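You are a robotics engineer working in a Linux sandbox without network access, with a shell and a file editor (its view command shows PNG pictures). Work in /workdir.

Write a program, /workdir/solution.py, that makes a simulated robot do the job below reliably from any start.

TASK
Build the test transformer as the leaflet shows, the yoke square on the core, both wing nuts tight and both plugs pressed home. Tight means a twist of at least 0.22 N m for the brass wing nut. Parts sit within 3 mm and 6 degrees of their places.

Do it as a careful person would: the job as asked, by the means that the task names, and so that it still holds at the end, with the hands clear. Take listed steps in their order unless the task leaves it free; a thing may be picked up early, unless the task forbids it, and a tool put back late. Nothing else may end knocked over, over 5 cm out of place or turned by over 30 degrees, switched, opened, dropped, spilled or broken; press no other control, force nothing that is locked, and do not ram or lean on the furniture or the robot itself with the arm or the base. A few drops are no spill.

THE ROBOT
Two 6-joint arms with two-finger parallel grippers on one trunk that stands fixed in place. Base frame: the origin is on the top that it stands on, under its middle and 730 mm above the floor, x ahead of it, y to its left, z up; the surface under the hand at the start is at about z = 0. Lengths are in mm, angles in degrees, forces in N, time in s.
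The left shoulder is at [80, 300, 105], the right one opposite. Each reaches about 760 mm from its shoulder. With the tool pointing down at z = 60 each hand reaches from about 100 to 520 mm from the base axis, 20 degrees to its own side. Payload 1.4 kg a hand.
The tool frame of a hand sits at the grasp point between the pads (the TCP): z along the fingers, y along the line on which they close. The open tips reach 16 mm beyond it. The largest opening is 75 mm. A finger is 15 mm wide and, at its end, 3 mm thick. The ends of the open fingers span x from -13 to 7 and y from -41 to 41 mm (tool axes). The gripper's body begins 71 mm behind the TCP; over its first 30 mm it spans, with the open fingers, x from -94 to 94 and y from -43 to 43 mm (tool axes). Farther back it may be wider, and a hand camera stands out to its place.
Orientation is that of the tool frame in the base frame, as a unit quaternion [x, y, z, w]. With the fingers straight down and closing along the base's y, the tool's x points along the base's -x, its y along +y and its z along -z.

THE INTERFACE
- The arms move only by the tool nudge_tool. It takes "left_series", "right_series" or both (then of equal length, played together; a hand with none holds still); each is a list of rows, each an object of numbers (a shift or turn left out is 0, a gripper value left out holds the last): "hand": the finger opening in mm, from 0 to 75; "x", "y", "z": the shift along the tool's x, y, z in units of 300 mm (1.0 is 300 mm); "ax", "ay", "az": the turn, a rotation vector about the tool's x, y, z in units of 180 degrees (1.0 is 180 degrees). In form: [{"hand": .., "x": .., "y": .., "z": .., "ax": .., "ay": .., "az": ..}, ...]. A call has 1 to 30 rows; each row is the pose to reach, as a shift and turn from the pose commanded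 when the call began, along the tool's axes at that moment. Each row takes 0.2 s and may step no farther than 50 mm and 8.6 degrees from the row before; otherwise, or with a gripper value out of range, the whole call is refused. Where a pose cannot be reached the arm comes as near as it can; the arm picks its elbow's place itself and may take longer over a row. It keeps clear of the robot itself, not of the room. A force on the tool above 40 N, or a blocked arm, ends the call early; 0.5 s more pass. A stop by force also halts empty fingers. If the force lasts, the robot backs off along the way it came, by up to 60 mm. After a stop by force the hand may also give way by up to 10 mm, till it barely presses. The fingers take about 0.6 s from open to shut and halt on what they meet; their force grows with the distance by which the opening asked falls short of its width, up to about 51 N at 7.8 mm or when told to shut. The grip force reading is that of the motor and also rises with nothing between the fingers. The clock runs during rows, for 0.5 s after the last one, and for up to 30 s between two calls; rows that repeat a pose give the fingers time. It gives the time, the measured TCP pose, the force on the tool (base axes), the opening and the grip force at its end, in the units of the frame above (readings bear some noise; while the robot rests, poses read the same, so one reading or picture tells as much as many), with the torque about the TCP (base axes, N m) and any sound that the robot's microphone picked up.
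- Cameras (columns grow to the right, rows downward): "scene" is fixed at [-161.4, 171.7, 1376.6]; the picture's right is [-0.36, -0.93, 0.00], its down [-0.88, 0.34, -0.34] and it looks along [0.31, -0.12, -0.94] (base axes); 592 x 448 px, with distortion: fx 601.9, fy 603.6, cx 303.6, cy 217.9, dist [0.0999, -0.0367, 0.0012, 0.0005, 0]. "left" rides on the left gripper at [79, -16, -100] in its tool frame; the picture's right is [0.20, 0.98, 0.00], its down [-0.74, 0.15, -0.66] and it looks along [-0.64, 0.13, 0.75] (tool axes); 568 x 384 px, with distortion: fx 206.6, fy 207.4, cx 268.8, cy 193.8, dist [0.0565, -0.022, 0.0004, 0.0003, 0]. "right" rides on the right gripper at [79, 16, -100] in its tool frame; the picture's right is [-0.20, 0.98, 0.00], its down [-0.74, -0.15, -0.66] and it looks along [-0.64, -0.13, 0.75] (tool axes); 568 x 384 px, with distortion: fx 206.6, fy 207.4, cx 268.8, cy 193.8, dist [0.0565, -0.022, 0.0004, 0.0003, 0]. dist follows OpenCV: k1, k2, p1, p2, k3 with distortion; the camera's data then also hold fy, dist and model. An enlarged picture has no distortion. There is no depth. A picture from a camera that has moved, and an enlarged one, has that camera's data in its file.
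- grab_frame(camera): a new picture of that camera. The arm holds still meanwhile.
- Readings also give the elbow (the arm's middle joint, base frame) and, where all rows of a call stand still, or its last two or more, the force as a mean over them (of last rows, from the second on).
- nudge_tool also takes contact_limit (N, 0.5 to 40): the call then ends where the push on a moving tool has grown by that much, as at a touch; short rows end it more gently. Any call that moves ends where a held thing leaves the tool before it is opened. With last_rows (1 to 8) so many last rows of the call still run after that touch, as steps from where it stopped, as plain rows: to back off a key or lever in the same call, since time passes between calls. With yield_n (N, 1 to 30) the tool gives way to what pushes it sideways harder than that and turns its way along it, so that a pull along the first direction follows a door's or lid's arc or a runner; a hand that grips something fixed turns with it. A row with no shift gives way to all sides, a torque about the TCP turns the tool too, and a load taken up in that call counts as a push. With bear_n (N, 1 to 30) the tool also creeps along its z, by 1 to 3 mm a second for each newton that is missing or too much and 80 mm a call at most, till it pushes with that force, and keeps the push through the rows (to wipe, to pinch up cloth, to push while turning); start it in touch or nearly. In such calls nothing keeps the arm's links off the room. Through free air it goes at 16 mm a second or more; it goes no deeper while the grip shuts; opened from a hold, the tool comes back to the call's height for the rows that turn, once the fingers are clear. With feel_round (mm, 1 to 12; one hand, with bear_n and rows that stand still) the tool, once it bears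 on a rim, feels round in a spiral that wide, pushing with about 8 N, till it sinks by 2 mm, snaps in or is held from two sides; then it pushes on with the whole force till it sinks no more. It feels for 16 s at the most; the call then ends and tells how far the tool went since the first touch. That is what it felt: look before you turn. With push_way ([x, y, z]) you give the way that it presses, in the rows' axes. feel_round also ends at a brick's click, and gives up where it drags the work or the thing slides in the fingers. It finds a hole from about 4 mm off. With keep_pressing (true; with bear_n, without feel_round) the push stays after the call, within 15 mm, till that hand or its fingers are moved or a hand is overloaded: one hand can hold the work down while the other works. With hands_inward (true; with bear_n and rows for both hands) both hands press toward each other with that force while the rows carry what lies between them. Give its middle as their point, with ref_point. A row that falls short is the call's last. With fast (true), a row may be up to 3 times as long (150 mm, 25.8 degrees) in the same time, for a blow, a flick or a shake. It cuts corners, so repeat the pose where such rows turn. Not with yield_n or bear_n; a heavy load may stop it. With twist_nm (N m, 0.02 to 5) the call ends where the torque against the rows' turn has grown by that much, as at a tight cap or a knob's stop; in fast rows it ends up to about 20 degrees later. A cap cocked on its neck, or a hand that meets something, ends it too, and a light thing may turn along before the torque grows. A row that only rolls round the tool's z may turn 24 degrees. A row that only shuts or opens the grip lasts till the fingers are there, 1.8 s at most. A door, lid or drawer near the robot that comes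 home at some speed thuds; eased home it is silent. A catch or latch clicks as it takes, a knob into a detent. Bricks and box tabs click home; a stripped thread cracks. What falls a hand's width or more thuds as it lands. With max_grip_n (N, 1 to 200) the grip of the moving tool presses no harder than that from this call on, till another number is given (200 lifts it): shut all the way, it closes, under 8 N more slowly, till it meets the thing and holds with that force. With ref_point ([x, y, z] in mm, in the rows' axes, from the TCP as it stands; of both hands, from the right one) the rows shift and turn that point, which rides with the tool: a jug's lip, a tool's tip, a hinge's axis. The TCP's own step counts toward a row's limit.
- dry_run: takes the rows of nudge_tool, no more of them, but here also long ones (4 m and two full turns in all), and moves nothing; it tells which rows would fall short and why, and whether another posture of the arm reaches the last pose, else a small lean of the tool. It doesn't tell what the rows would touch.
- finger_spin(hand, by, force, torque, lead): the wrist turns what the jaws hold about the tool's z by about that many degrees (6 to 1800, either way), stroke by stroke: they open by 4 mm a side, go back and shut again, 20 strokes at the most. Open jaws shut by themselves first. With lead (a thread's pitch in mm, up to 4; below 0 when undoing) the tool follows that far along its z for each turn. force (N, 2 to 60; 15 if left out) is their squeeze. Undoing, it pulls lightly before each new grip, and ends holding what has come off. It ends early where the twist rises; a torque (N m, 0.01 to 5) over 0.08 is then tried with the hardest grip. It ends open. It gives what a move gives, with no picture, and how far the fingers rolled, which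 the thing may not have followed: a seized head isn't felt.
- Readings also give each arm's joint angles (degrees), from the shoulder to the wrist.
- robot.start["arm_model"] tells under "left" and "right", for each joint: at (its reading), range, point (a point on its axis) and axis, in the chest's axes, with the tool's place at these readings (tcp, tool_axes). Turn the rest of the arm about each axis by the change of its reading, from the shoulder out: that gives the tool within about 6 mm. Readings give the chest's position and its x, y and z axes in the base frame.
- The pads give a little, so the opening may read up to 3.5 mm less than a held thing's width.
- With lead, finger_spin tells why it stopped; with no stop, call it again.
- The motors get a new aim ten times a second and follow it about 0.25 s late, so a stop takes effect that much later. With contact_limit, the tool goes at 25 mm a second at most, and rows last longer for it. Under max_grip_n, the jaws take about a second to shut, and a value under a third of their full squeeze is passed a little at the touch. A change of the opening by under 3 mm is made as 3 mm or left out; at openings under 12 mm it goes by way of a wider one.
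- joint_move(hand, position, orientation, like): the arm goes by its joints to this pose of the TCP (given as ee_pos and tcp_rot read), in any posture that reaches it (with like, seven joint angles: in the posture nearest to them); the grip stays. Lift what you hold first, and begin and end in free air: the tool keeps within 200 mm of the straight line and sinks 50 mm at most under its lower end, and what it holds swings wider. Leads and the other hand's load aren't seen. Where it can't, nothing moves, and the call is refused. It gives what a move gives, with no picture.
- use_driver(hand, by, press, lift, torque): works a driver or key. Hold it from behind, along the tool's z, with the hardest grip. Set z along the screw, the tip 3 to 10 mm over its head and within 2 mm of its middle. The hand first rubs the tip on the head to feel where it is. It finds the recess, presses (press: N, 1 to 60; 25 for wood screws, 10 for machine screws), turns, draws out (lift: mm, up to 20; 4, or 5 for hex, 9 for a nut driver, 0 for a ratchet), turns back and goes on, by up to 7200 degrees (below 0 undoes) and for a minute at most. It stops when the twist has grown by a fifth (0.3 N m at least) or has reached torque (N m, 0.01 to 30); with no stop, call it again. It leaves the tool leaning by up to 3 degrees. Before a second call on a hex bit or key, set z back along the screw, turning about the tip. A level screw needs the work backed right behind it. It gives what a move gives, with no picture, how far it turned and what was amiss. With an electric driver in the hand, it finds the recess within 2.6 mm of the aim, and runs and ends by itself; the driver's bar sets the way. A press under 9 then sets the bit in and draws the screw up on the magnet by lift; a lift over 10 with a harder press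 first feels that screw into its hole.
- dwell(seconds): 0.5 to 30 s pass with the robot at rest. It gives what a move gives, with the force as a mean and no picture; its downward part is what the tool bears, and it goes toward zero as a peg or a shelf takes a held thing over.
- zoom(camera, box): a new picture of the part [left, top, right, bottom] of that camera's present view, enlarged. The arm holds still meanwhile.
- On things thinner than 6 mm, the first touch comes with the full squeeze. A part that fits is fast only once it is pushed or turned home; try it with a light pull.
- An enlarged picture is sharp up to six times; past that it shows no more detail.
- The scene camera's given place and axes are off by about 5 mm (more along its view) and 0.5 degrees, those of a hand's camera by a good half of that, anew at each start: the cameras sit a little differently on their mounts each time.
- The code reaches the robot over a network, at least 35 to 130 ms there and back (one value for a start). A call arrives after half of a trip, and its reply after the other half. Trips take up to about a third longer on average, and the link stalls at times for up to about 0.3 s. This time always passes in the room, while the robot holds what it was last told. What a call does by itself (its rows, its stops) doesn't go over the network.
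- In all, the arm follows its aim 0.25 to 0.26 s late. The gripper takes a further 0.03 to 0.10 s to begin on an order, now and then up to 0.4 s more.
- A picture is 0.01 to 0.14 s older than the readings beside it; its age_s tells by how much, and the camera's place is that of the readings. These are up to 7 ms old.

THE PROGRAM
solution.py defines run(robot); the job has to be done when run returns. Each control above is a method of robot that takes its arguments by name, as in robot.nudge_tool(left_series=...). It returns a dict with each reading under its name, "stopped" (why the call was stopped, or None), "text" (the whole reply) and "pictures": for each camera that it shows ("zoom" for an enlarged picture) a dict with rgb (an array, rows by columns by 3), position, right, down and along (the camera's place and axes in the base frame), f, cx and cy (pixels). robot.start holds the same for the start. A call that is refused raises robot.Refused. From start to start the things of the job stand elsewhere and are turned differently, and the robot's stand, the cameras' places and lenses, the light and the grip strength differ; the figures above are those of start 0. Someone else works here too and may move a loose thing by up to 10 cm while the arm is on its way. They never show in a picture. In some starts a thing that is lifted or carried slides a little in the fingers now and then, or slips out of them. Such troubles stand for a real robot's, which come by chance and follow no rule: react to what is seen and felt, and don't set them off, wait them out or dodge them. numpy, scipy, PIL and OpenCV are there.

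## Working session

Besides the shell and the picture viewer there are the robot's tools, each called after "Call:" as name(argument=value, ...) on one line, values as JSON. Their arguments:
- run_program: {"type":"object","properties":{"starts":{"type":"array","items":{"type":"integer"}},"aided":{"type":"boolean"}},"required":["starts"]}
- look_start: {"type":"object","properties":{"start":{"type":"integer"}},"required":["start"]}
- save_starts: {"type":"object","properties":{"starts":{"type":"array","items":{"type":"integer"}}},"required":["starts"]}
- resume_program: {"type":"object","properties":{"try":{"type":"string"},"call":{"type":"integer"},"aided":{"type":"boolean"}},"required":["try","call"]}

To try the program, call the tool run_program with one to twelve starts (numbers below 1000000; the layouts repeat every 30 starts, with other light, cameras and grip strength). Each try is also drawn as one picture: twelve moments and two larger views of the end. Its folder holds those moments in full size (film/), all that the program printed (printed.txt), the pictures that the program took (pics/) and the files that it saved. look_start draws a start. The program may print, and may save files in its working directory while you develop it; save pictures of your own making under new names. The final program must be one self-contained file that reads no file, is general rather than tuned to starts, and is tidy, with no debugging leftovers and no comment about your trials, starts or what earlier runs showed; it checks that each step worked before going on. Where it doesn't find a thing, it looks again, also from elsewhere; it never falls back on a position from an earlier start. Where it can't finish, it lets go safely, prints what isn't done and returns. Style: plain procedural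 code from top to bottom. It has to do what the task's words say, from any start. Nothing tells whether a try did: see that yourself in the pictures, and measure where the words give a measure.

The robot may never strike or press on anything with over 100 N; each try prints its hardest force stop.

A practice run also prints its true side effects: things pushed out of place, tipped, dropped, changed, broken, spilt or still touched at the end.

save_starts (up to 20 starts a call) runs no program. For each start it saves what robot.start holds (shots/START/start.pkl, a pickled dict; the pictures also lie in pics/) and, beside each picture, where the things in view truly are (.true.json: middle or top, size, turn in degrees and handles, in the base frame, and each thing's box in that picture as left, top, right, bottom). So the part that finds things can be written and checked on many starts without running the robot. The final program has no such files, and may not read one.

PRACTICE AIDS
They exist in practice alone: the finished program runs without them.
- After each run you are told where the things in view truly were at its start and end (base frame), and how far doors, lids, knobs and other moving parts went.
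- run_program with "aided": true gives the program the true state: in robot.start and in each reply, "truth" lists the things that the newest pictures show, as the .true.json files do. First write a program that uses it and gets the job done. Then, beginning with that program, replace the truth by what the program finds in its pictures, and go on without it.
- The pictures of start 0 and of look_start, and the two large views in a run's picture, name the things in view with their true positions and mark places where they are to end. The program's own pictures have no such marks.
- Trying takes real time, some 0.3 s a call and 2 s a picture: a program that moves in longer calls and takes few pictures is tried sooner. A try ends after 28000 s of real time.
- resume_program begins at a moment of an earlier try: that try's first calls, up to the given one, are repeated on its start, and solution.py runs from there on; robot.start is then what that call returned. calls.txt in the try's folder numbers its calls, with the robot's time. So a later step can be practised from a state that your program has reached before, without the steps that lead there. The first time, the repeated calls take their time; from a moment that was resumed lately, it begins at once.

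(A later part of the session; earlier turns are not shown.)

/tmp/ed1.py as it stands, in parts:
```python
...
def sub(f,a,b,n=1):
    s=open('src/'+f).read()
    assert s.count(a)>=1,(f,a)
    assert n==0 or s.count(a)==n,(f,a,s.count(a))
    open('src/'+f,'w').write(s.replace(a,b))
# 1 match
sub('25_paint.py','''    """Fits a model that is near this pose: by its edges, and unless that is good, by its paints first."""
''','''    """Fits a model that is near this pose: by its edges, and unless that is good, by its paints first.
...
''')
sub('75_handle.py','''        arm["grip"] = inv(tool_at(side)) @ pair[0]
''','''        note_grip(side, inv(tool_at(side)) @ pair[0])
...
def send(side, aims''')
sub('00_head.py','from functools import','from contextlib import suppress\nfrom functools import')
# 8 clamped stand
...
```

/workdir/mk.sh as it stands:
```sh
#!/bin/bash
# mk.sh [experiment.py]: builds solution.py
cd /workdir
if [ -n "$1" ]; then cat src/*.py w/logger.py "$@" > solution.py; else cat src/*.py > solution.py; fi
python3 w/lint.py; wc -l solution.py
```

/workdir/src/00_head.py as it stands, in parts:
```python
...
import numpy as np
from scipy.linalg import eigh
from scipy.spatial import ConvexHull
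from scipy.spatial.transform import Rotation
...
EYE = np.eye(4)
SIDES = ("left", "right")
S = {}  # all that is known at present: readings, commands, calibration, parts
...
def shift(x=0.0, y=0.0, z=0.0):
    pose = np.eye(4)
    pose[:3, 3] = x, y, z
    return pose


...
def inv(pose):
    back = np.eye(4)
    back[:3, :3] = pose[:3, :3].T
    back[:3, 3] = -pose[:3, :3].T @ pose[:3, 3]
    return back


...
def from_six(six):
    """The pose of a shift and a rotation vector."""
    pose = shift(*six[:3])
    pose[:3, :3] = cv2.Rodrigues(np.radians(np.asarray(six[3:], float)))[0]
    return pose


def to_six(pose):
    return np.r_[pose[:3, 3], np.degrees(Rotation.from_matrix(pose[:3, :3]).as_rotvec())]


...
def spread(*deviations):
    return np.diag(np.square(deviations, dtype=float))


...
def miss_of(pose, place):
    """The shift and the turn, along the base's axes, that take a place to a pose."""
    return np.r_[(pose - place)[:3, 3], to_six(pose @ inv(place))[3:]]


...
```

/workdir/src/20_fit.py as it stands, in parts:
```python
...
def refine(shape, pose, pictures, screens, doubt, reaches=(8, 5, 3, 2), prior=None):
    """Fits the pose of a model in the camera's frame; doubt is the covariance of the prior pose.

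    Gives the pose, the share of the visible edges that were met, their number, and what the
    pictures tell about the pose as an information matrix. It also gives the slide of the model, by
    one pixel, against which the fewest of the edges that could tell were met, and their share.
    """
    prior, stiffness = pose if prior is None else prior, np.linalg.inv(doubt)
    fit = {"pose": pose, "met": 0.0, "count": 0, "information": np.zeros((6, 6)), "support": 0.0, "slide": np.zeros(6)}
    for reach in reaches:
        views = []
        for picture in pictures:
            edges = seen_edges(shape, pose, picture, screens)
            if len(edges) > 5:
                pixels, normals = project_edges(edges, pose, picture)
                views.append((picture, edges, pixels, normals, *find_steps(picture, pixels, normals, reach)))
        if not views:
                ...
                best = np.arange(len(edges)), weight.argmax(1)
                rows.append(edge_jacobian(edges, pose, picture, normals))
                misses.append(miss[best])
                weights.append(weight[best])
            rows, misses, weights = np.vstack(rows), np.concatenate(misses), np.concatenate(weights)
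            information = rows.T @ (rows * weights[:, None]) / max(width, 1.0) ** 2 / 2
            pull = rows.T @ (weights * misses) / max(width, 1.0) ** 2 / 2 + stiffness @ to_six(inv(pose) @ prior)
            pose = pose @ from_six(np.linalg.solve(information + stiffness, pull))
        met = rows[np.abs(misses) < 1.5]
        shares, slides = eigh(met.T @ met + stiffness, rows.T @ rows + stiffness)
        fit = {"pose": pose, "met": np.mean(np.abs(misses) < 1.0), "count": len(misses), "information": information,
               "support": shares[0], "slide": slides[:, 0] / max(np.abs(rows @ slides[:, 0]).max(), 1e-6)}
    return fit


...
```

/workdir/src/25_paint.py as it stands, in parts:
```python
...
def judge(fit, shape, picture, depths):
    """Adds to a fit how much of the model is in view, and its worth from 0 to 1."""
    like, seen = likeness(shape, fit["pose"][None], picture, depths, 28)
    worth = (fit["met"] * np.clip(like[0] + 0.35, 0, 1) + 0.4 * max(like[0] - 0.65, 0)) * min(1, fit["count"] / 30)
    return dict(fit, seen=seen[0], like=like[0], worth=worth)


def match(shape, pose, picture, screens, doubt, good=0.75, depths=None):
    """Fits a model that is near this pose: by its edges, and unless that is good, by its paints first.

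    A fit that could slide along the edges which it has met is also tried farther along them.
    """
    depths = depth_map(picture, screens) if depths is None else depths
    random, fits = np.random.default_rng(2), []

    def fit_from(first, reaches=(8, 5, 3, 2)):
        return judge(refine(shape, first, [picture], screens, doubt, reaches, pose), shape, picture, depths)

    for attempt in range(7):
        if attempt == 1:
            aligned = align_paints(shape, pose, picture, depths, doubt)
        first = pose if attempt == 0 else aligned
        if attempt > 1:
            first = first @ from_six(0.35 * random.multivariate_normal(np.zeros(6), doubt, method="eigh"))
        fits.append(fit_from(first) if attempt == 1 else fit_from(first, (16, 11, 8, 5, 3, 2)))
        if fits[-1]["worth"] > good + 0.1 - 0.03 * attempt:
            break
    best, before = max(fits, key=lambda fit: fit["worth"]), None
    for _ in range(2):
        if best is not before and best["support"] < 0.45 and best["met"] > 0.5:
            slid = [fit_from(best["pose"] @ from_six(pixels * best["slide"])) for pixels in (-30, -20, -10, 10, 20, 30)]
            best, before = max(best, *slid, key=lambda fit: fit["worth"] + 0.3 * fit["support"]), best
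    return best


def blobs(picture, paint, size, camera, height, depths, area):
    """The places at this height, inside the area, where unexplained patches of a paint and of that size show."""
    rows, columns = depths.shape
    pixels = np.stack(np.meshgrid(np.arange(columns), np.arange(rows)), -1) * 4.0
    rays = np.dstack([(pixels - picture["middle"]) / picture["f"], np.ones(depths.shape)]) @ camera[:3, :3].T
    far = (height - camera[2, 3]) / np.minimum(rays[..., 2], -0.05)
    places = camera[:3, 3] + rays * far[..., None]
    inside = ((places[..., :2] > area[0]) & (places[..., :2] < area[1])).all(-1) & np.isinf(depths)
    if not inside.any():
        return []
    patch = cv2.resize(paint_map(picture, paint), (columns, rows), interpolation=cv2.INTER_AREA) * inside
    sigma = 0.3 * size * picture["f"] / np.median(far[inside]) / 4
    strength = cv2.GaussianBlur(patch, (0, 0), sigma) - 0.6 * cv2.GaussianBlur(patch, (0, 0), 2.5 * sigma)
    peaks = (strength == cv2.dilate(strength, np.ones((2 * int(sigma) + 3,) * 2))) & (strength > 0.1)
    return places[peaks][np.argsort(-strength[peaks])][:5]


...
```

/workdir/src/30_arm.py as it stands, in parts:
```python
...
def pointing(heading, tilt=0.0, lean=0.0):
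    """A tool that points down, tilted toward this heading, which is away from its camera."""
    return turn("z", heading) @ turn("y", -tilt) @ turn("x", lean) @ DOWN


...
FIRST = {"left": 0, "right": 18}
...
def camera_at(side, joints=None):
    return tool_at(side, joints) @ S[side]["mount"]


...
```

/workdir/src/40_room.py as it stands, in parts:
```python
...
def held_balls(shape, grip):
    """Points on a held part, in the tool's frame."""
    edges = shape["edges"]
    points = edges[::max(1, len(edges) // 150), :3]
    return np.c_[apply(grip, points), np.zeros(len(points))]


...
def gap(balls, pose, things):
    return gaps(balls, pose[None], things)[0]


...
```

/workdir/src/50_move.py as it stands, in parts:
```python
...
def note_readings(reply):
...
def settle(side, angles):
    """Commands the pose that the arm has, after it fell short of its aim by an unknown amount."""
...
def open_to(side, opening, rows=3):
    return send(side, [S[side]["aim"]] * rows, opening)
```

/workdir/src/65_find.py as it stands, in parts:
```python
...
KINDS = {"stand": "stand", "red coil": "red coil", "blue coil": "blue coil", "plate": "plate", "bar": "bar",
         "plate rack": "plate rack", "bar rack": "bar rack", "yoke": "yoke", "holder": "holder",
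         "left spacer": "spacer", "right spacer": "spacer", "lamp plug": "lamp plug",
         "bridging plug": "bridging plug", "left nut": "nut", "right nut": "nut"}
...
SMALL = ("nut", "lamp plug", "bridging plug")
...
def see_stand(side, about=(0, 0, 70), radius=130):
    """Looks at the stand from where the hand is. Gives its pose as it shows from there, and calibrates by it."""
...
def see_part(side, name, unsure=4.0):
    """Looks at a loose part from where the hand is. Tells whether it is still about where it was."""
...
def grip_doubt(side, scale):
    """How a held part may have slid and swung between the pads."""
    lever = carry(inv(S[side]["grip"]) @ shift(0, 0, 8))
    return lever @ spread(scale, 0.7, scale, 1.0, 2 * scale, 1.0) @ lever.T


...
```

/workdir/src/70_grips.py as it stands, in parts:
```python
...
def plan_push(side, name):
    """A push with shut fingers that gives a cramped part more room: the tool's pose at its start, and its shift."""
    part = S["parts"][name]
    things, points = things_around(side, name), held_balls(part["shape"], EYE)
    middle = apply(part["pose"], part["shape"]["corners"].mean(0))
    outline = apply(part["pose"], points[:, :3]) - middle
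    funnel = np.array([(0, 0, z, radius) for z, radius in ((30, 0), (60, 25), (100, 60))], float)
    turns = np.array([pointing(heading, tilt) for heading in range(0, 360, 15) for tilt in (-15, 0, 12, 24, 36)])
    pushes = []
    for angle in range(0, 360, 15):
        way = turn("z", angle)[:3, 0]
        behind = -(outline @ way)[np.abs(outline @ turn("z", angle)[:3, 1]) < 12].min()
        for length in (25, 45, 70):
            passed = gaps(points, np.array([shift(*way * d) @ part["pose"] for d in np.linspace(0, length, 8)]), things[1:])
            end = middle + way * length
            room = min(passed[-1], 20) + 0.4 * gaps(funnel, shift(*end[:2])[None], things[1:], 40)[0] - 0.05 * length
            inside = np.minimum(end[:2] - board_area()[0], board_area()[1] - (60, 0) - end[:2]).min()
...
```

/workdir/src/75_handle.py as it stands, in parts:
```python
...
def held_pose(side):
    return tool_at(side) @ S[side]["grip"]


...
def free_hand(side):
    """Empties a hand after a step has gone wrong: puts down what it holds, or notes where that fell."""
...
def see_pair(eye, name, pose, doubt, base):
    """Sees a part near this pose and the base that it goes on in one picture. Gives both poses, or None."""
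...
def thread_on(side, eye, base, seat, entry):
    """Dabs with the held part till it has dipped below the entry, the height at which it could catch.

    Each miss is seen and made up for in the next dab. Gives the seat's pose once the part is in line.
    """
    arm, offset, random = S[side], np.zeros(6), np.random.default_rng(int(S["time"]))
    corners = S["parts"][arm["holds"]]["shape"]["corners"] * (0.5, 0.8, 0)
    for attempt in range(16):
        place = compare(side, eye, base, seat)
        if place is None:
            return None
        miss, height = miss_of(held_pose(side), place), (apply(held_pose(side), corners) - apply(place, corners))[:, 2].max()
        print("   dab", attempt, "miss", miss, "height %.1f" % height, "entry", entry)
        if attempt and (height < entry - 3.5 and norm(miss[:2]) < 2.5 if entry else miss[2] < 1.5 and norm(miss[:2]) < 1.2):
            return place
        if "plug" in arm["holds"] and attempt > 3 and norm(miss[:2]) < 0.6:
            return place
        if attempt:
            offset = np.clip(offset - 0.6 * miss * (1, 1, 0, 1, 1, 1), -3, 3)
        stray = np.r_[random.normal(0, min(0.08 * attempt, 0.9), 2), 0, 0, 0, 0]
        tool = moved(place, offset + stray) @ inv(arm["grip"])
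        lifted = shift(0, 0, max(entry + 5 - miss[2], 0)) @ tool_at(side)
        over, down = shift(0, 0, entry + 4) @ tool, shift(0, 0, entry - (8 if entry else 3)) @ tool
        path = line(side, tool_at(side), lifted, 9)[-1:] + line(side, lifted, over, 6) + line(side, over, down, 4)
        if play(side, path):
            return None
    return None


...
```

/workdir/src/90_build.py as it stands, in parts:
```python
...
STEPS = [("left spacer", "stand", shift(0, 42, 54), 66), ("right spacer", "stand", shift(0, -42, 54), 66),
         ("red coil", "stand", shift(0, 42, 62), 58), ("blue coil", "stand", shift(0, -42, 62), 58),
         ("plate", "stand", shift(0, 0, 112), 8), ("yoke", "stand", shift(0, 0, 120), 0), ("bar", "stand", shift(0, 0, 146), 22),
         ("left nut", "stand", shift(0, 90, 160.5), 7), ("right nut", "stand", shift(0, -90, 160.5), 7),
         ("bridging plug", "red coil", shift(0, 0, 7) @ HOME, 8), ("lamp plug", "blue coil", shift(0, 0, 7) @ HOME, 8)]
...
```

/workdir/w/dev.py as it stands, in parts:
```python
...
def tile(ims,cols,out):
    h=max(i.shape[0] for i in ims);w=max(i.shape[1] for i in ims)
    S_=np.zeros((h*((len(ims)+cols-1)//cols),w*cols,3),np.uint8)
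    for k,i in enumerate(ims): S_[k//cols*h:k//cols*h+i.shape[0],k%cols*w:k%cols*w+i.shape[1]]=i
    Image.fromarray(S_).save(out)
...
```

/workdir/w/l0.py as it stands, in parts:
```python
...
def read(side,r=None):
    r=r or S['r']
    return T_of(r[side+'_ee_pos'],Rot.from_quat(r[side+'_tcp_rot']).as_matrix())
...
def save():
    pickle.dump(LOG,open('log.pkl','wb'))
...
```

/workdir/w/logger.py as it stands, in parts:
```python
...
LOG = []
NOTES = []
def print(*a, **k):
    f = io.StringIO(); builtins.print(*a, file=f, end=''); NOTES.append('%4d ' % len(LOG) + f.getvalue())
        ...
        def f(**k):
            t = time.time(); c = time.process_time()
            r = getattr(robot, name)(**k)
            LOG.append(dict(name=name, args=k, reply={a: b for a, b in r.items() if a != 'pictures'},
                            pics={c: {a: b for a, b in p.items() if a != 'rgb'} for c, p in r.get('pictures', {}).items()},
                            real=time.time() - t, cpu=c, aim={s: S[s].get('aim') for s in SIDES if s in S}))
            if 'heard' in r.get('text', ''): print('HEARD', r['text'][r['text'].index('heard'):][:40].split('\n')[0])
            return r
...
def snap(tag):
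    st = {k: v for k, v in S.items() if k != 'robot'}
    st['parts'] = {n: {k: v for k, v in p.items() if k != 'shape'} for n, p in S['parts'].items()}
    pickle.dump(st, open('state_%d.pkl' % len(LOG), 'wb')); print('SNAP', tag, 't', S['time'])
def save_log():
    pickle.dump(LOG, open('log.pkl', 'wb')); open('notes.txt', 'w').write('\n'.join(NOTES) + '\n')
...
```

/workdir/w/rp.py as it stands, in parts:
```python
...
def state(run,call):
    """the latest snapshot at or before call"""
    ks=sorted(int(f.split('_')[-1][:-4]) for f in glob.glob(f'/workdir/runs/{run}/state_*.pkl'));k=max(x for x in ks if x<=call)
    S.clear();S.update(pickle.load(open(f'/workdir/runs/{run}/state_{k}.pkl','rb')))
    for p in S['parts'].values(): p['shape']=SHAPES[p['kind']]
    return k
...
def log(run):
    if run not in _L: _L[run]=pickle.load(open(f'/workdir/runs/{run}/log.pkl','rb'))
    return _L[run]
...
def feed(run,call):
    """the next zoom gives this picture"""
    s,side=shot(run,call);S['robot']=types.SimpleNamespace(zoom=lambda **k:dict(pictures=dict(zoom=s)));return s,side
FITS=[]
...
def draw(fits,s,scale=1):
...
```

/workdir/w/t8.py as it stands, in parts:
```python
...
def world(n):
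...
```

```bash
cd /workdir/w; python3 - <<'E'
from dev import *
im=np.array(Image.open('/workdir/shots/11/pics/000_scene.png').convert('RGB'))
Image.fromarray(cv2.resize(im[40:330,100:560],None,fx=2.5,fy=2.5,interpolation=cv2.INTER_CUBIC)).save('a.png')
from t8 import *
for n in range(30):
    world(n);P=S['parts'];line=''
    for nm in('left nut','right nut','lamp plug','bridging plug'):
        if P[nm]['pose'] is None: line+=' %s none'%nm;continue
        g=gap(held_balls(P[nm]['shape'],EYE),P[nm]['pose'],[(P[k]['shape'],inv(P[k]['pose'])) for k in('stand','holder','plate rack','bar rack')])
        line+=' | %s %s g%.0f'%(nm[:6],(P[nm]['pose'][:2,3]-S['errors'][36:38]).round().astype(int),g)
    print(n,line)
E
```

```text
0  | left n [ -18 -270] g11 | right  [ -75 -340] g25 | lamp p [ 152 -122] g25 | bridgi [  67 -306] g10
1  | left n [ -57 -280] g25 | right  [ -56 -338] g25 | lamp p [  32 -446] g25 | bridgi [  65 -310] g10
2  | left n [ -19 -262] g5 | right  [ -20 -339] g8 | lamp p [  70 -419] g22 | bridgi [  86 -326] g25
3  | left n [ -75 -340] g25 right nut none | lamp p [  25 -444] g25 | bridgi [ -70 -239] g25
4  | left n [  93 -202] g25 | right  [  74 -302] g25 | lamp p [111 -99] g21 | bridgi [  29 -231] g22
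5  | left n [ -87 -250] g25 | right  [  65 -346] g14 | lamp p [  85 -405] g22 | bridgi [ -22 -345] g14
6  | left n [  53 -130] g23 | right  [  -4 -296] g13 | lamp p [ 129 -328] g25 | bridgi [  63 -348] g5
7  | left n [ -72 -244] g25 | right  [ -44 -329] g25 | lamp p [  60 -398] g5 | bridgi [  45 -287] g0
8  | left n [  51 -216] g25 | right  [ -75 -340] g25 | lamp p [  54 -433] g10 | bridgi [ -38 -306] g18
9  | left n [ -75 -270] g25 | right  [  72 -309] g8 | lamp p [  12 -443] g13 | bridgi [ -27 -345] g10
10  | left n [ -20 -271] g12 | right  [ -71 -332] g25 | lamp p [ 130 -255] g25 | bridgi [ -20 -311] g1
11  | left n [ -12 -117] g12 | right  [ -32 -350] g20 | lamp p [  13 -413] g-4 bridging plug none
12  | left n [  77 -344] g25 | right  [ -75 -340] g25 | lamp p [  72 -463] g25 | bridgi [ -27 -282] g7
13  | left n [-96 -68] g15 | right  [  64 -327] g12 | lamp p [ 129 -346] g25 | bridgi [ -62 -332] g25
14  | left n [ -11 -228] g25 | right  [ -66 -235] g25 | lamp p [  85 -386] g25 | bridgi [  79 -290] g10
15  | left n [  63 -314] g17 | right  [ -50 -347] g25 | lamp p [  37 -431] g-1 | bridgi [  66 -130] g-0
16  | left n [   8 -269] g2 | right  [ -65 -355] g25 | lamp p [ 156 -142] g25 | bridgi [ -17 -326] g12
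17  | left n [  55 -142] g14 | right  [ -55 -271] g25 | lamp p [   9 -445] g21 bridging plug none
18  | left n [ -65 -232] g25 | right  [ -69 -326] g25 | lamp p [ 129 -283] g25 | bridgi [  57 -280] g1
19  | left n [  71 -249] g25 | right  [ -51 -298] g25 | lamp p [  74 -392] g14 | bridgi [ -23 -155] g25
20  | left n [  96 -129] g19 | right  [ -79 -284] g25 | lamp p [  77 -400] g22 | bridgi [  63 -262] g10
21  | left n [  -9 -264] g2 | right  [ -10 -317] g1 | lamp p [ 119 -298] g25 | bridgi [  64 -283] g-3
22  | left n [ -75 -270] g25 | right  [ -22 -290] g25 | lamp p [  73 -365] g15 | bridgi [  59 -306] g4
23  | left n [  93 -165] g25 | right  [  66 -293] g2 | lamp p [ 135 -260] g25 | bridgi [ -24 -331] g4
24  | left n [ -74 -124] g17 | right  [  52 -319] g10 | lamp p [ 150 -169] g25 | bridgi [  25 -290] g-8
25  | left n [ -61 -275] g25 | right  [  84 -309] g25 | lamp p [ 148 -124] g25 | bridgi [  72 -237] g25
26  | left n [  73 -191] g25 | right  [  65 -317] g22 | lamp p [  84 -366] g25 | bridgi [ -92 -275] g25
27  | left n [  75 -269] g14 | right  [  65 -315] g23 | lamp p [ 147 -160] g25 | bridgi [ -12 -303] g4
28  | left n [ -24 -300] g10 right nut none | lamp p [ 141 -352] g25 | bridgi [  81 -196] g25
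29  | left n [ -63 -279] g25 | right  [  66 -335] g3 | lamp p [  99 -390] g25 | bridgi [  62 -299] g7
```

View /workdir/w/a.png

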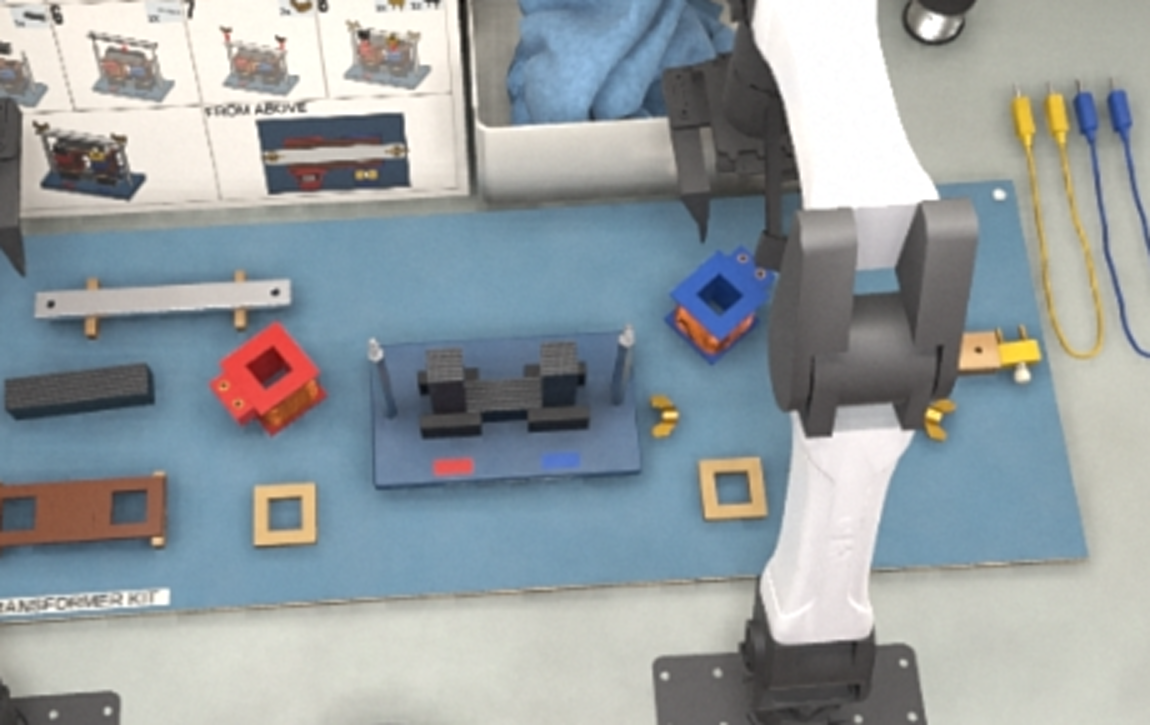

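```bash
cd /workdir; cat > /tmp/ed6.py <<'E'
exec(open('/tmp/ed1.py').read().split('# 1 match')[0])
sub('70_grips.py','''    turns = np.array([pointing(heading, tilt) for heading in range(0, 360, 15) for tilt in (-15, 0, 12, 24, 36)])
''','''    slants = [(tilt, 0) for tilt in (-15, 0, 12, 24, 36)] + [(10, lean) for lean in (-35, -20, 20, 35)]
    turns = np.array([pointing(heading, *slant) for heading in range(0, 360, 15) for slant in slants])
''')
E
python3 /tmp/ed6.py; cat > w/full.py <<'E'
class Cap(Exception): pass
_logged=logged
def logged(robot):
    out=_logged(robot)
    def guard(f):
        def g(**k):
            if S.get('time',0)>CAP_T or len(LOG)>CAP_N: raise Cap()
            return f(**k)
        return g
    out.nudge_tool=guard(out.nudge_tool);return out
CAP_T,CAP_N=1150,620
_fit_part=fit_part
FAILED=[]
def fit_part(name,*place):
    ok=_fit_part(name,*place)
    if not ok and KINDS[name] in SMALL:
        print('GAVE UP',name);FAILED.append(name)
        for side in SIDES: free_hand(side)
        return True
    return ok
_run=run
def run(robot):
    if int(abs(robot.start['left_ee_pos'][0])*10)%2 and SWAP: STEPS[7:]=STEPS[9:]+STEPS[7:9];print('PLUGS FIRST')
    try: _run(logged(robot))
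    except Cap: print('CAPPED')
    except Exception: print(traceback.format_exc())
    finally:
        snap('end');save_log()
        try:
            r=robot.dwell(seconds=.5);note_readings(r);a=S['right']['reading'];settle('right',r['right_joint angles']);b=S['right']['reading'];open_to('right',50)
            builtins.print('settle',miss_of(b,a),miss_of(S['right']['reading'],a))
        except Exception as e: builtins.print('settle',repr(e)[:200])
        builtins.print('\n'.join([l[:90] for l in NOTES if any(k in l for k in('WRONG','FELL','PUSH','HEARD','Traceback','Not done','is built','SNAP end','GAVE','CAPPED','PLUGS'))][-14:]))
SWAP=True
E
./mk.sh w/full.py; cd w; (timeout 570 python3 smoke.py 11 19 13 0 3 6 7 8 9 > /tmp/s1.txt 2>&1 &); timeout 570 python3 smoke.py 12 15 16 17 20 23 24 25 26; cat /tmp/s1.txt
```

```text
unused: []
twice: ['fit_part', 'run', 'logged']
2280 solution.py
12 30s sim 412  |yoke: l 30>30, HIT wrist@glide -6
15 62s sim 428  |blue coil: r 40>40, HIT stand@travel -2
16 97s sim 482  |blue coil: r~ 25>25, r~ 0>0, r 35>35 |right nut: PUSH right nut, r~ 0>62, r 20>20 |lamp plug: PUSH lamp plug, l 35>55
17 54s sim 465  |right nut: PUSH right nut, HIT stand@glide -2, HIT room@glide -4, r~ 19>55, r 20>20
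20 49s sim 445 
23 28s sim 422  |yoke: l 30>30, HIT wrist@glide -6
24 66s sim 418  |yoke: l 15>15, HIT wrist@thread_on -8, HIT wrist@bear_down -8, HIT wrist@glide -7
25 30s sim 433 
26 28s sim 436 
11 53s sim 445  |yoke: l 25>25, HIT wrist@glide -2 |right nut: PUSH right nut, HIT room@glide -7, r~ 14>55, HIT stand@glide -1, r 20>20, HIT stand@travel -1 |lamp plug: PUSH lamp plug, r~ 0>0, r 40>50
19 62s sim 462  |blue coil: r~ 5>5, r~ 50>40, l 60>30
13 26s sim 398  |yoke: l 15>15, HIT wrist@glide -1
0 48s sim 430 
3 28s sim 392 
6 75s sim 462  |yoke: l 25>25, HIT wrist@glide -2
7 75s sim 442  |yoke: l 15>15, HIT wrist@glide -3
```

```bash
cd /workdir/w; cat > v3.py <<'E'
from rp import *
import dev,time
dev.note=lambda *a,**k:None
for run,sn,calls in(('012_start0',217,range(220,252,2)),('012_start5',204,range(207,230,2))):
    state(run,sn);side='left';eye='right';S[side]['taken at']=inv(S[side]['grip']);L=log(run)
    z=[i+1 for i in range(sn,sn+10) if L[i]['name']=='zoom'][0];feed(run,z);see_stand(eye,(0,0,100),125)
    for call in calls:
        feed(run,call);FITS.clear();doubt=grip_doubt(side,1.0)+spread(2,2,2,.7,.7,.7);t=time.time()
        p=see_pair(eye,'bar',held_pose(side),doubt,'stand')
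        if p: print(run,call,'%.1fs'%(time.time()-t),['%.2f/%.2f'%(f[1]['met'],f[1]['support']) for f in FITS],miss_of(p[0],p[1]@shift(0,0,146))[:3], miss_of(p[0],held_pose(side))[:3])
E
python3 v3.py
```

```text
012_start0 220 0.8s ['0.83/0.72', '0.88/0.76'] [-1.85  3.71 39.5 ] [-1.78  5.57  1.17]
012_start0 222 0.8s ['0.73/0.85', '0.89/0.80'] [-0.03  4.06 23.01] [-0.9   6.3   0.73]
012_start0 224 0.8s ['0.92/0.88', '0.89/0.76'] [ 1.25  3.04 23.7 ] [-1.81  5.48  0.96]
012_start0 226 0.8s ['0.74/0.88', '0.89/0.81'] [-0.8   3.93 22.15] [-1.07  6.15  0.82]
012_start0 228 0.7s ['0.78/0.95', '0.93/0.88'] [-0.25  4.66 22.2 ] [-0.82  6.59  0.9 ]
012_start0 230 0.8s ['0.92/0.91', '0.82/0.48'] [ 0.5   4.19 24.19] [-2.42  4.9   1.17]
012_start0 232 0.9s ['0.88/0.70', '0.86/0.79'] [-4.45  4.76 22.81] [-2.38  4.71  1.56]
012_start0 234 0.8s ['0.85/0.41', '0.89/0.74'] [-1.3   3.49 22.93] [-1.96  5.    1.33]
012_start0 236 0.7s ['0.91/0.84', '0.87/0.75'] [ 1.79  5.24 22.68] [-1.65  5.45  0.96]
012_start0 238 0.8s ['0.88/0.41', '0.88/0.76'] [-3.61  5.23 22.79] [-1.54  5.07  1.94]
012_start0 240 0.8s ['0.86/0.82', '0.88/0.72'] [-0.03  4.79 22.66] [-1.63  5.38  1.6 ]
012_start0 242 0.9s ['0.86/0.83', '0.90/0.85'] [ 2.31  6.33 22.  ] [-1.59  5.49  0.82]
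012_start0 244 0.8s ['0.88/0.78', '0.92/0.80'] [ 1.    3.4  23.22] [-2.3   4.66  1.34]
012_start0 246 0.8s ['0.91/0.90', '0.87/0.64'] [ 0.16  5.6  23.36] [-2.38  4.49  1.21]
012_start0 248 0.8s ['0.87/0.79', '0.88/0.74'] [ 1.07  4.71 22.24] [-2.46  4.67  1.45]
012_start0 250 0.9s ['0.85/0.37', '0.89/0.66'] [-2.49  5.15 22.7 ] [-1.52  5.32  1.58]
012_start5 207 1.0s ['0.65/0.01', '0.75/0.67'] [ 3.02 -3.15 38.58] [ 1.67 -0.45 -0.21]
012_start5 209 1.0s ['0.57/0.04', '0.74/0.74'] [-2.13 -1.17 23.26] [-1.38  0.19  0.26]
012_start5 211 1.0s ['0.62/0.08', '0.76/0.79'] [ 4.84 -0.56 21.05] [ 1.11  0.86 -0.64]
012_start5 213 0.9s ['0.62/0.08', '0.74/0.72'] [-2.35  1.73 22.59] [-0.19  0.88  0.58]
012_start5 215 1.0s ['0.73/0.08', '0.75/0.73'] [-0.54 -1.3  21.63] [ 0.73  0.75 -0.23]
012_start5 217 1.0s ['0.71/0.01', '0.76/0.76'] [ 0.03 -1.16 21.43] [0.88 0.43 0.09]
012_start5 219 0.9s ['0.68/0.11', '0.76/0.77'] [-2.33 -1.39 23.34] [-1.6  -0.26  0.76]
012_start5 221 0.8s ['0.61/0.08', '0.75/0.73'] [ 4.6   0.64 21.44] [ 0.54  0.3  -0.32]
012_start5 223 0.9s ['0.64/0.02', '0.74/0.72'] [-2.96 -1.01 23.19] [-0.81  0.58  1.13]
012_start5 225 0.9s ['0.79/0.27', '0.73/0.77'] [-2.96  5.79 24.14] [-4.14  6.07  2.15]
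012_start5 227 0.8s ['0.62/0.04', '0.74/0.75'] [ 3.98  0.33 21.05] [ 0.88  0.32 -0.69]
012_start5 229 0.9s ['0.73/0.21', '0.72/0.69'] [-5.92  8.12 24.1 ] [-2.81  6.5   2.23]
```

```bash
cd /workdir/w; cat > v3.py <<'E'
from rp import *
import dev,time
dev.note=lambda *a,**k:None
run,sn='012_start5',204
state(run,sn);side='left';eye='right';S[side]['taken at']=inv(S[side]['grip']);L=log(run)
z=[i+1 for i in range(sn,sn+10) if L[i]['name']=='zoom'][0];feed(run,z);see_stand(eye,(0,0,100),125);ims=[]
for call in (209,217):
    s,_=feed(run,call);FITS.clear();doubt=grip_doubt(side,1.0)+spread(2,2,2,.7,.7,.7)
    p=see_pair(eye,'bar',held_pose(side),doubt,'stand');ims.append(draw(FITS,s,1.5))
    sh,f,pic,sc,pose=FITS[0];print(f['slide']*10,pic['f'])
    for t in range(-40,41,5):
        g=refine(sh,f['pose']@from_six(t*f['slide']),[pic],sc,doubt,(8,5,3,2),pose);print(t,'%.2f/%.2f'%(g['met'],g['support']),to_six(inv(pose)@g['pose']))
tile(ims,2,'a.png')
E
python3 v3.py
```

```text
[ 1.04  3.22 -0.71 -0.41 -0.24 -0.51] 453.3
-40 0.55/0.06 [-1.32  0.17  0.23 -0.1  -0.58  0.3 ]
-35 0.55/0.06 [-1.34  0.16  0.24 -0.1  -0.58  0.29]
-30 0.55/0.05 [-1.36  0.18  0.25 -0.08 -0.58  0.32]
-25 0.56/0.04 [-1.35  0.15  0.22 -0.16 -0.55  0.24]
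-20 0.53/0.04 [-1.12  0.13  0.07 -0.27 -0.59  0.07]
-15 0.54/0.04 [-1.34  0.21  0.24 -0.11 -0.58  0.28]
-10 0.55/0.06 [-1.32  0.19  0.22 -0.08 -0.59  0.32]
-5 0.54/0.00 [-1.28  0.12  0.2  -0.13 -0.58  0.25]
0 0.54/0.05 [-1.31  0.19  0.22 -0.08 -0.58  0.33]
5 0.55/0.04 [-1.3   0.19  0.21 -0.13 -0.58  0.24]
10 0.54/0.00 [-1.25  0.08  0.18 -0.15 -0.58  0.23]
15 0.56/0.04 [-1.2   0.16  0.14 -0.2  -0.59  0.16]
20 0.55/0.00 [-1.41  0.3   0.27 -0.1  -0.55  0.3 ]
25 0.55/0.00 [-1.33  0.15  0.22 -0.14 -0.56  0.25]
30 0.54/0.05 [-1.31  0.06  0.23 -0.09 -0.6   0.3 ]
35 0.55/0.00 [-1.72  0.6   0.5   0.07 -0.57  0.53]
40 0.55/0.00 [-1.35  0.19  0.24 -0.12 -0.57  0.27]
[-0.78 -3.03  0.55  0.54  0.06  0.74] 455.0
-40 0.70/0.00 [ 0.71  0.69  0.21  0.59 -0.77  0.83]
-35 0.73/0.01 [ 0.79  0.71  0.16  0.62 -0.76  0.88]
-30 0.71/0.00 [ 0.79  0.53  0.15  0.55 -0.73  0.8 ]
-25 0.69/0.00 [ 0.77  0.53  0.16  0.54 -0.72  0.79]
-20 0.71/0.00 [ 0.69  0.7   0.23  0.62 -0.77  0.89]
-15 0.72/0.00 [ 0.76  0.64  0.17  0.55 -0.73  0.8 ]
-10 0.71/0.00 [ 0.74  0.65  0.18  0.57 -0.74  0.83]
-5 0.71/0.00 [ 0.73  0.65  0.19  0.57 -0.73  0.82]
0 0.70/0.00 [ 0.77  0.52  0.17  0.56 -0.76  0.81]
5 0.70/0.00 [ 0.84  0.55  0.11  0.52 -0.73  0.76]
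10 0.71/0.00 [ 0.78  0.53  0.16  0.56 -0.75  0.82]
15 0.71/0.00 [ 0.85  0.51  0.11  0.5  -0.74  0.73]
20 0.72/0.00 [ 0.83  0.48  0.12  0.51 -0.74  0.75]
25 0.70/0.00 [ 0.81  0.51  0.13  0.52 -0.74  0.75]
30 0.71/0.01 [ 1.09  0.16 -0.06  0.39 -0.75  0.56]
35 0.71/0.00 [ 0.82  0.48  0.13  0.53 -0.74  0.78]
40 0.71/0.00 [ 0.98  0.41  0.02  0.49 -0.74  0.71]
```

View /workdir/w/a.png

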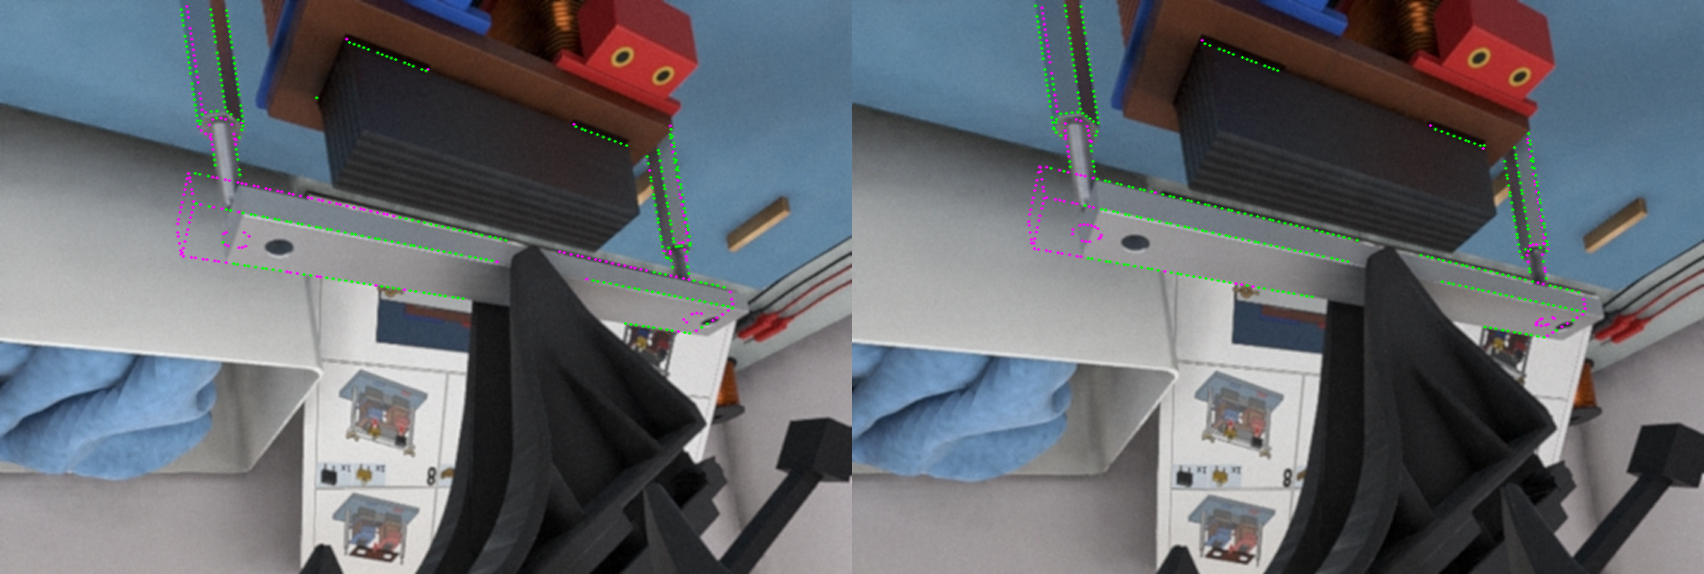

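```bash
cd /workdir; cat > /tmp/ed7.py <<'E'
exec(open('/tmp/ed1.py').read().split('# 1 match')[0])
sub('25_paint.py','''    def fit_from(first, reaches=(8, 5, 3, 2)):
        return judge(refine(shape, first, [picture], screens, doubt, reaches, pose), shape, picture, depths)
''','''    def fit_from(first, prior, reaches=(8, 5, 3, 2)):
        return judge(refine(shape, first, [picture], screens, doubt, reaches, prior), shape, picture, depths)
''')
sub('25_paint.py','fit_from(first) if attempt == 1 else fit_from(first, (16, 11, 8, 5, 3, 2))','fit_from(first, pose) if attempt == 1 else fit_from(first, pose, (16, 11, 8, 5, 3, 2))')
sub('25_paint.py','''            slid = [fit_from(best["pose"] @ from_six(pixels * best["slide"])) for pixels in (-30, -20, -10, 10, 20, 30)]
''','''            slid = [best["pose"] @ from_six(pixels * best["slide"]) for pixels in (-35, -25, -15, -7, 7, 15, 25, 35)]
            slid = [fit for fit in map(fit_from, slid, slid) if fit["support"] > 0.35]
''')
sub('25_paint.py','max(best, *slid, key','max([best, *slid], key')
E
python3 /tmp/ed7.py; cd w; cat > v3.py <<'E'
from rp import *
import dev,time
dev.note=lambda *a,**k:None
for run,sn,calls in(('012_start0',217,range(220,232,2)),('012_start5',204,range(207,230,2))):
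    state(run,sn);side='left';eye='right';S[side]['taken at']=inv(S[side]['grip']);L=log(run)
    z=[i+1 for i in range(sn,sn+10) if L[i]['name']=='zoom'][0];feed(run,z);see_stand(eye,(0,0,100),125)
    for call in calls:
        feed(run,call);FITS.clear();doubt=grip_doubt(side,1.0)+spread(2,2,2,.7,.7,.7);t=time.time()
        p=see_pair(eye,'bar',held_pose(side),doubt,'stand')
        if p: print(run,call,'%.1fs'%(time.time()-t),['%.2f/%.2f'%(f[1]['met'],f[1]['support']) for f in FITS],miss_of(p[0],p[1]@shift(0,0,146))[:3], miss_of(p[0],held_pose(side))[:3])
E
python3 v3.py; sed -n '/PLAN bar/,/SNAP over bar/p' ../runs/012_start5/notes.txt | head -16
```

```text
012_start0 220 0.9s ['0.90/0.69', '0.88/0.76'] [ 4.32  8.93 36.48] [ 4.4  10.78 -1.86]
012_start0 222 0.9s ['0.88/0.50', '0.87/0.70'] [ 8.63 10.73 18.29] [ 7.77 12.99 -4.01]
012_start0 224 0.9s ['0.95/0.49', '0.87/0.73'] [10.4   8.17 18.62] [ 7.35 10.61 -4.12]
012_start0 226 0.9s ['0.92/0.60', '0.88/0.81'] [ 5.74  8.91 18.46] [ 5.47 11.13 -2.86]
012_start0 228 0.9s ['0.87/0.91', '0.93/0.88'] [-1.2   3.98 22.75] [-1.76  5.91  1.45]
012_start0 230 0.9s ['0.93/0.47', '0.91/0.79'] [ 7.93  9.99 17.85] [ 5.29 10.94 -3.21]
012_start5 207 0.9s ['0.83/0.55', '0.75/0.67'] [ 5.    9.59 37.18] [ 3.65 12.29 -1.62]
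012_start5 209 1.0s ['0.75/0.66', '0.73/0.69'] [-3.83  9.51 24.12] [-3.08 10.87  1.12]
012_start5 211 0.9s ['0.61/0.01', '0.76/0.79'] [ 5.08 -1.75 20.88] [ 1.35 -0.33 -0.81]
012_start5 213 0.8s ['0.79/0.46', '0.72/0.72'] [ 5.82 16.27 17.23] [ 7.98 15.43 -4.82]
012_start5 215 1.0s ['0.93/0.69', '0.74/0.71'] [ 3.92 13.14 18.61] [ 5.2  15.2  -3.24]
012_start5 217 0.9s ['0.72/0.00', '0.76/0.76'] [-0.14 -0.94 21.55] [0.71 0.65 0.21]
012_start5 219 0.9s ['0.67/0.04', '0.76/0.77'] [-2.51 -1.24 23.48] [-1.78 -0.11  0.9 ]
012_start5 221 1.1s ['0.82/0.48', '0.74/0.63'] [11.11 16.23 17.05] [ 7.06 15.89 -4.71]
012_start5 223 0.8s ['0.62/0.01', '0.74/0.73'] [-2.74 -1.41 23.09] [-0.6   0.18  1.03]
012_start5 225 0.8s ['0.68/0.52', '0.71/0.71'] [-0.23  9.85 21.78] [-1.42 10.13 -0.21]
012_start5 227 0.8s ['0.88/0.45', '0.71/0.67'] [ 7.94 12.37 18.42] [ 4.83 12.35 -3.31]
012_start5 229 0.9s ['0.91/0.36', '0.70/0.69'] [ 9.68 17.6  14.1 ] [12.79 15.97 -7.81]
 193  327.3 PLAN bar left True tilt 30 > 30 width 22 to [343.8  -51.75 146.  ]
 196  335.3 see bar met 0.93 like 0.67 seen 0.32 n 221
 198  337.2 see bar met 0.79 like 0.87 seen 0.52 n 224
 199    at part [ 0.42 -1.19  0.4   0.29 -0.01 -0.22] -0.6
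 200    closed bar 20.9 of 22
 202  341.8 held bar met 0.74 like 0.38 seen 0.61 n 205
 202    moved in hand [-0.2  0.3 -1.3  0.7 -0.4 -0.1]
 204  346.0 held bar met 0.79 like 0.67 seen 0.60 n 201
 204    moved in hand [ 0.6  0.3  0.6 -0.1  0.8 -0.3]
 204 SNAP over bar t 346.0
 288  461.3 PLAN bar left False tilt 1 > 0 width 22 to [228.12 122.64  10.  ]
 290  469.7 see bar met 0.96 like 0.77 seen 0.78 n 219
 292  471.5 see bar met 0.98 like 0.73 seen 0.70 n 213
 293    at part [-0.99  1.58  1.26 -0.14 -0.01 -0.11] -1.2
 294    closed bar 21.3 of 22
 296  476.1 held bar met 1.00 like 0.73 seen 0.60 n 146
```

```bash
cd /workdir; cat > /tmp/ed8.py <<'E'
exec(open('/tmp/ed1.py').read().split('# 1 match')[0])
sub('00_head.py','from scipy.linalg import eigh\n','')
sub('20_fit.py','''        met = rows[np.abs(misses) < 1.5]
        shares, slides = eigh(met.T @ met + stiffness, rows.T @ rows + stiffness)
        fit = {"pose": pose, "met": np.mean(np.abs(misses) < 1.0), "count": len(misses), "information": information,
               "support": shares[0], "slide": slides[:, 0] / max(np.abs(rows @ slides[:, 0]).max(), 1e-6)}
''','''        telling = rows[:, :3] ** 2
        shares = (telling[np.abs(misses) < 1.5].sum(0) + telling.max()) / (telling.sum(0) + telling.max())
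        fit = {"pose": pose, "met": np.mean(np.abs(misses) < 1.0), "count": len(misses), "information": information,
               "support": shares.min(), "slide": np.eye(3)[shares.argmin()] / np.sqrt(telling[:, shares.argmin()].max() + 1e-6)}
''')
sub('20_fit.py','"slide": np.zeros(6)','"slide": np.zeros(3)')
sub('20_fit.py','''It also gives the slide of the model, by
    one pixel, against which the fewest of the edges that could tell were met, and their share.''','''It also gives the model's axis across which
    the fewest edges were met, as a slide of one pixel, and the share of those that were.''')
s=open('src/25_paint.py').read();a=s.index('    best, before = max(fits');b=s.index('def blobs')
s=s[:a]+'''    best = max(fits, key=lambda fit: fit["worth"])
    if best["support"] > 0.45 or best["met"] < 0.45:
        return best
    slides = [shift(*pixels * best["slide"]) for pixels in (-47, -37, -27, -17, -8, 8, 17, 27, 37, 47)]
    fits = [fit_from(best["pose"] @ slide, pose @ slide) for slide in slides]
    return max([best] + [fit for fit in fits if fit["support"] > 0.45], key=lambda fit: fit["worth"] + 0.3 * fit["support"])


'''+s[b:];open('src/25_paint.py','w').write(s)
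sub('75_handle.py','''        print("   dab", attempt''','''        if attempt and abs(height - entry) < 3.5:  # it is known to rest at the entry, which tells how far off it is
            sight = (held_pose(side) - camera_at(eye))[:3, 3]
            place = shift(*sight / sight[2] * (height - entry)) @ place
            miss = miss_of(held_pose(side), place)
        print("   dab", attempt''')
sub('90_build.py','160.5), 7)','160.5), 7.5)',2)
E
python3 /tmp/ed8.py; cd w; python3 v3.py; cat > v4.py <<'E'
from rp import *
import dev,time,re
dev.note=lambda *a,**k:None
for st in (0,2,5,14,19):
    run='012_start%d'%st;lines=open(f'/workdir/runs/{run}/notes.txt').read().split('\n')
    for nm in('plate','yoke','bar'):
        calls=[int(l.split()[0]) for l in lines if ' see %s '%nm in l][:2];state(run,calls[0]-1);p0=S['parts'][nm]['pose']
        for c,u in zip(calls,(5.,2.)):
            s,side=feed(run,c);FITS.clear();t=time.time();see_part(side,nm,u);f=FITS[-1][1]
            print(st,nm,c,'%.1fs met %.2f sup %.2f seen %.2f'%(time.time()-t,f['met'],f['support'],f['seen']),to_six(inv(p0)@S['parts'][nm]['pose']))
E
python3 v4.py
```

```text
012_start0 220 0.8s ['0.85/0.95', '0.88/0.83'] [-0.02  5.51 38.61] [0.05 7.36 0.28]
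012_start0 222 0.8s ['0.77/0.92', '0.89/0.86'] [ 1.23  5.12 22.3 ] [0.37 7.36 0.02]
012_start0 224 0.8s ['0.90/0.88', '0.88/0.83'] [ 2.22  3.84 23.16] [-0.84  6.3   0.43]
012_start0 226 0.8s ['0.86/0.89', '0.89/0.84'] [ 1.53  5.81 20.83] [ 1.26  8.03 -0.5 ]
012_start0 228 0.8s ['0.86/0.93', '0.93/0.91'] [ 0.04  4.87 22.05] [-0.53  6.8   0.76]
012_start0 230 0.8s ['0.82/0.93', '0.82/0.59'] [ 3.48  6.59 22.47] [ 0.56  7.29 -0.55]
012_start5 207 0.9s ['0.93/0.92', '0.75/0.72'] [ 2.19 10.16 38.73] [ 0.84 12.86 -0.07]
012_start5 209 0.8s ['0.75/0.84', '0.73/0.74'] [-1.92 10.49 22.86] [-1.17 11.85 -0.14]
012_start5 211 0.8s ['0.81/0.90', '0.74/0.76'] [ 5.23 11.73 20.75] [ 1.49 13.14 -0.95]
012_start5 213 0.9s ['0.82/0.90', '0.73/0.76'] [-1.99 13.58 22.11] [ 0.2  12.77  0.13]
012_start5 215 0.9s ['0.93/0.96', '0.73/0.75'] [-0.53 10.69 21.53] [ 0.76 12.76 -0.33]
012_start5 217 0.9s ['0.95/0.92', '0.74/0.76'] [ 0.02 11.65 21.36] [ 0.87 13.25  0.03]
012_start5 219 0.8s ['0.89/0.86', '0.74/0.77'] [-2.25 10.5  23.21] [-1.52 11.63  0.63]
012_start5 221 0.9s ['0.80/0.83', '0.74/0.73'] [ 4.29 12.31 21.46] [ 0.23 11.97 -0.3 ]
012_start5 223 0.9s ['0.82/0.88', '0.73/0.74'] [-2.66 10.84 22.76] [-0.52 12.43  0.71]
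012_start5 225 0.9s ['0.77/0.92', '0.71/0.76'] [-0.24 11.32 22.16] [-1.43 11.6   0.17]
012_start5 227 0.9s ['0.83/0.92', '0.71/0.73'] [ 3.47 11.69 21.38] [ 0.37 11.68 -0.36]
012_start5 229 0.9s ['0.82/0.91', '0.72/0.73'] [-3.38 13.85 22.37] [-0.26 12.23  0.47]
0 plate 168 0.1s met 0.96 sup 0.96 seen 1.00 [ 0.77  0.17  0.57 -0.32  0.06  0.44]
0 plate 170 0.1s met 0.98 sup 0.98 seen 1.00 [ 1.06 -0.67  0.45 -0.31  0.11  0.21]
0 yoke 187 0.1s met 0.88 sup 0.91 seen 1.00 [0.12 2.79 0.72 0.16 0.61 0.43]
0 yoke 189 0.1s met 0.97 sup 0.99 seen 1.00 [ 0.38  2.47 -0.28  0.22 -0.48  0.06]
0 bar 209 0.0s met 0.86 sup 0.96 seen 0.40 [ 1.9   2.84  0.03  0.19 -0.9  -0.13]
0 bar 211 0.0s met 0.82 sup 0.88 seen 0.54 [ 1.37  3.09  0.34  0.16 -0.84 -0.19]
2 plate 168 0.3s met 1.00 sup 1.00 seen 1.00 [-0.2   4.19  0.08 -0.14 -0.05  0.46]
2 plate 170 0.1s met 0.98 sup 0.99 seen 1.00 [-0.34  4.59  0.11 -0.16 -0.05  0.58]
2 yoke 189 0.3s met 0.96 sup 0.99 seen 1.00 [-0.14  6.91  0.04  0.18  0.37  0.6 ]
2 yoke 191 0.3s met 0.84 sup 0.92 seen 1.00 [-0.66  7.01  1.1   0.37  0.97  0.69]
2 bar 211 0.1s met 1.00 sup 1.00 seen 0.93 [-1.31  4.3   1.17  0.22 -0.95 -0.16]
2 bar 213 0.1s met 1.00 sup 1.00 seen 0.85 [-0.74  4.55  1.12  0.11 -1.38 -0.15]
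5 plate 136 0.1s met 0.95 sup 0.96 seen 0.99 [-0.45 -1.25  0.13 -0.02 -0.11  0.31]
5 plate 138 0.1s met 0.95 sup 0.97 seen 1.00 [-0.67 -1.4   0.57 -0.13 -0.04  0.33]
5 yoke 155 0.1s met 0.96 sup 0.96 seen 1.00 [0.22 3.11 0.07 0.23 0.32 0.52]
5 yoke 157 0.1s met 0.94 sup 0.97 seen 1.00 [0.11 2.81 0.65 0.41 0.71 0.56]
5 bar 196 0.0s met 0.93 sup 0.68 seen 0.32 [ 1.16  1.5  -1.8  -0.13 -1.55  0.12]
5 bar 198 0.3s met 0.85 sup 0.84 seen 0.44 [ 1.26  6.04 -1.36  0.34 -0.91  0.22]
14 plate 163 0.1s met 0.97 sup 0.98 seen 0.98 [ 1.69  0.39  0.38 -0.09 -0.03 -0.07]
14 plate 165 0.1s met 0.97 sup 0.98 seen 1.00 [ 1.85  0.64  0.37 -0.08 -0.07 -0.04]
14 yoke 184 0.3s met 0.68 sup 0.70 seen 1.00 [-0.97 -2.25  0.56 -0.36 -0.39  0.3 ]
14 yoke 186 0.1s met 0.96 sup 0.99 seen 1.00 [-1.02 -2.26  0.24 -0.41  0.2   0.06]
14 bar 206 0.0s met 0.96 sup 0.99 seen 0.39 [ 0.36  1.09  1.25  0.29  0.65 -0.19]
14 bar 208 0.0s met 0.87 sup 0.93 seen 0.50 [ 0.62  1.13  1.49  0.25 -0.99 -0.22]
19 plate 167 0.1s met 0.96 sup 0.98 seen 0.89 [ 0.41  0.88 -0.23  0.26  0.09  0.09]
19 plate 169 0.1s met 0.98 sup 0.99 seen 1.00 [ 0.58  0.27 -0.51  0.38  0.2  -0.16]
19 yoke 187 0.1s met 0.99 sup 0.98 seen 1.00 [-1.73 -3.81 -0.78 -0.27 -0.16  0.4 ]
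19 yoke 189 0.1s met 0.99 sup 0.99 seen 1.00 [-1.72 -3.79 -0.85 -0.3  -0.19  0.36]
19 bar 211 0.0s met 1.00 sup 1.00 seen 0.34 [ 0.56 -3.09 -2.16 -0.4  -0.64  0.15]
19 bar 213 0.0s met 1.00 sup 1.00 seen 0.46 [ 0.6  -3.68 -1.45 -0.24 -0.6   0.16]
```

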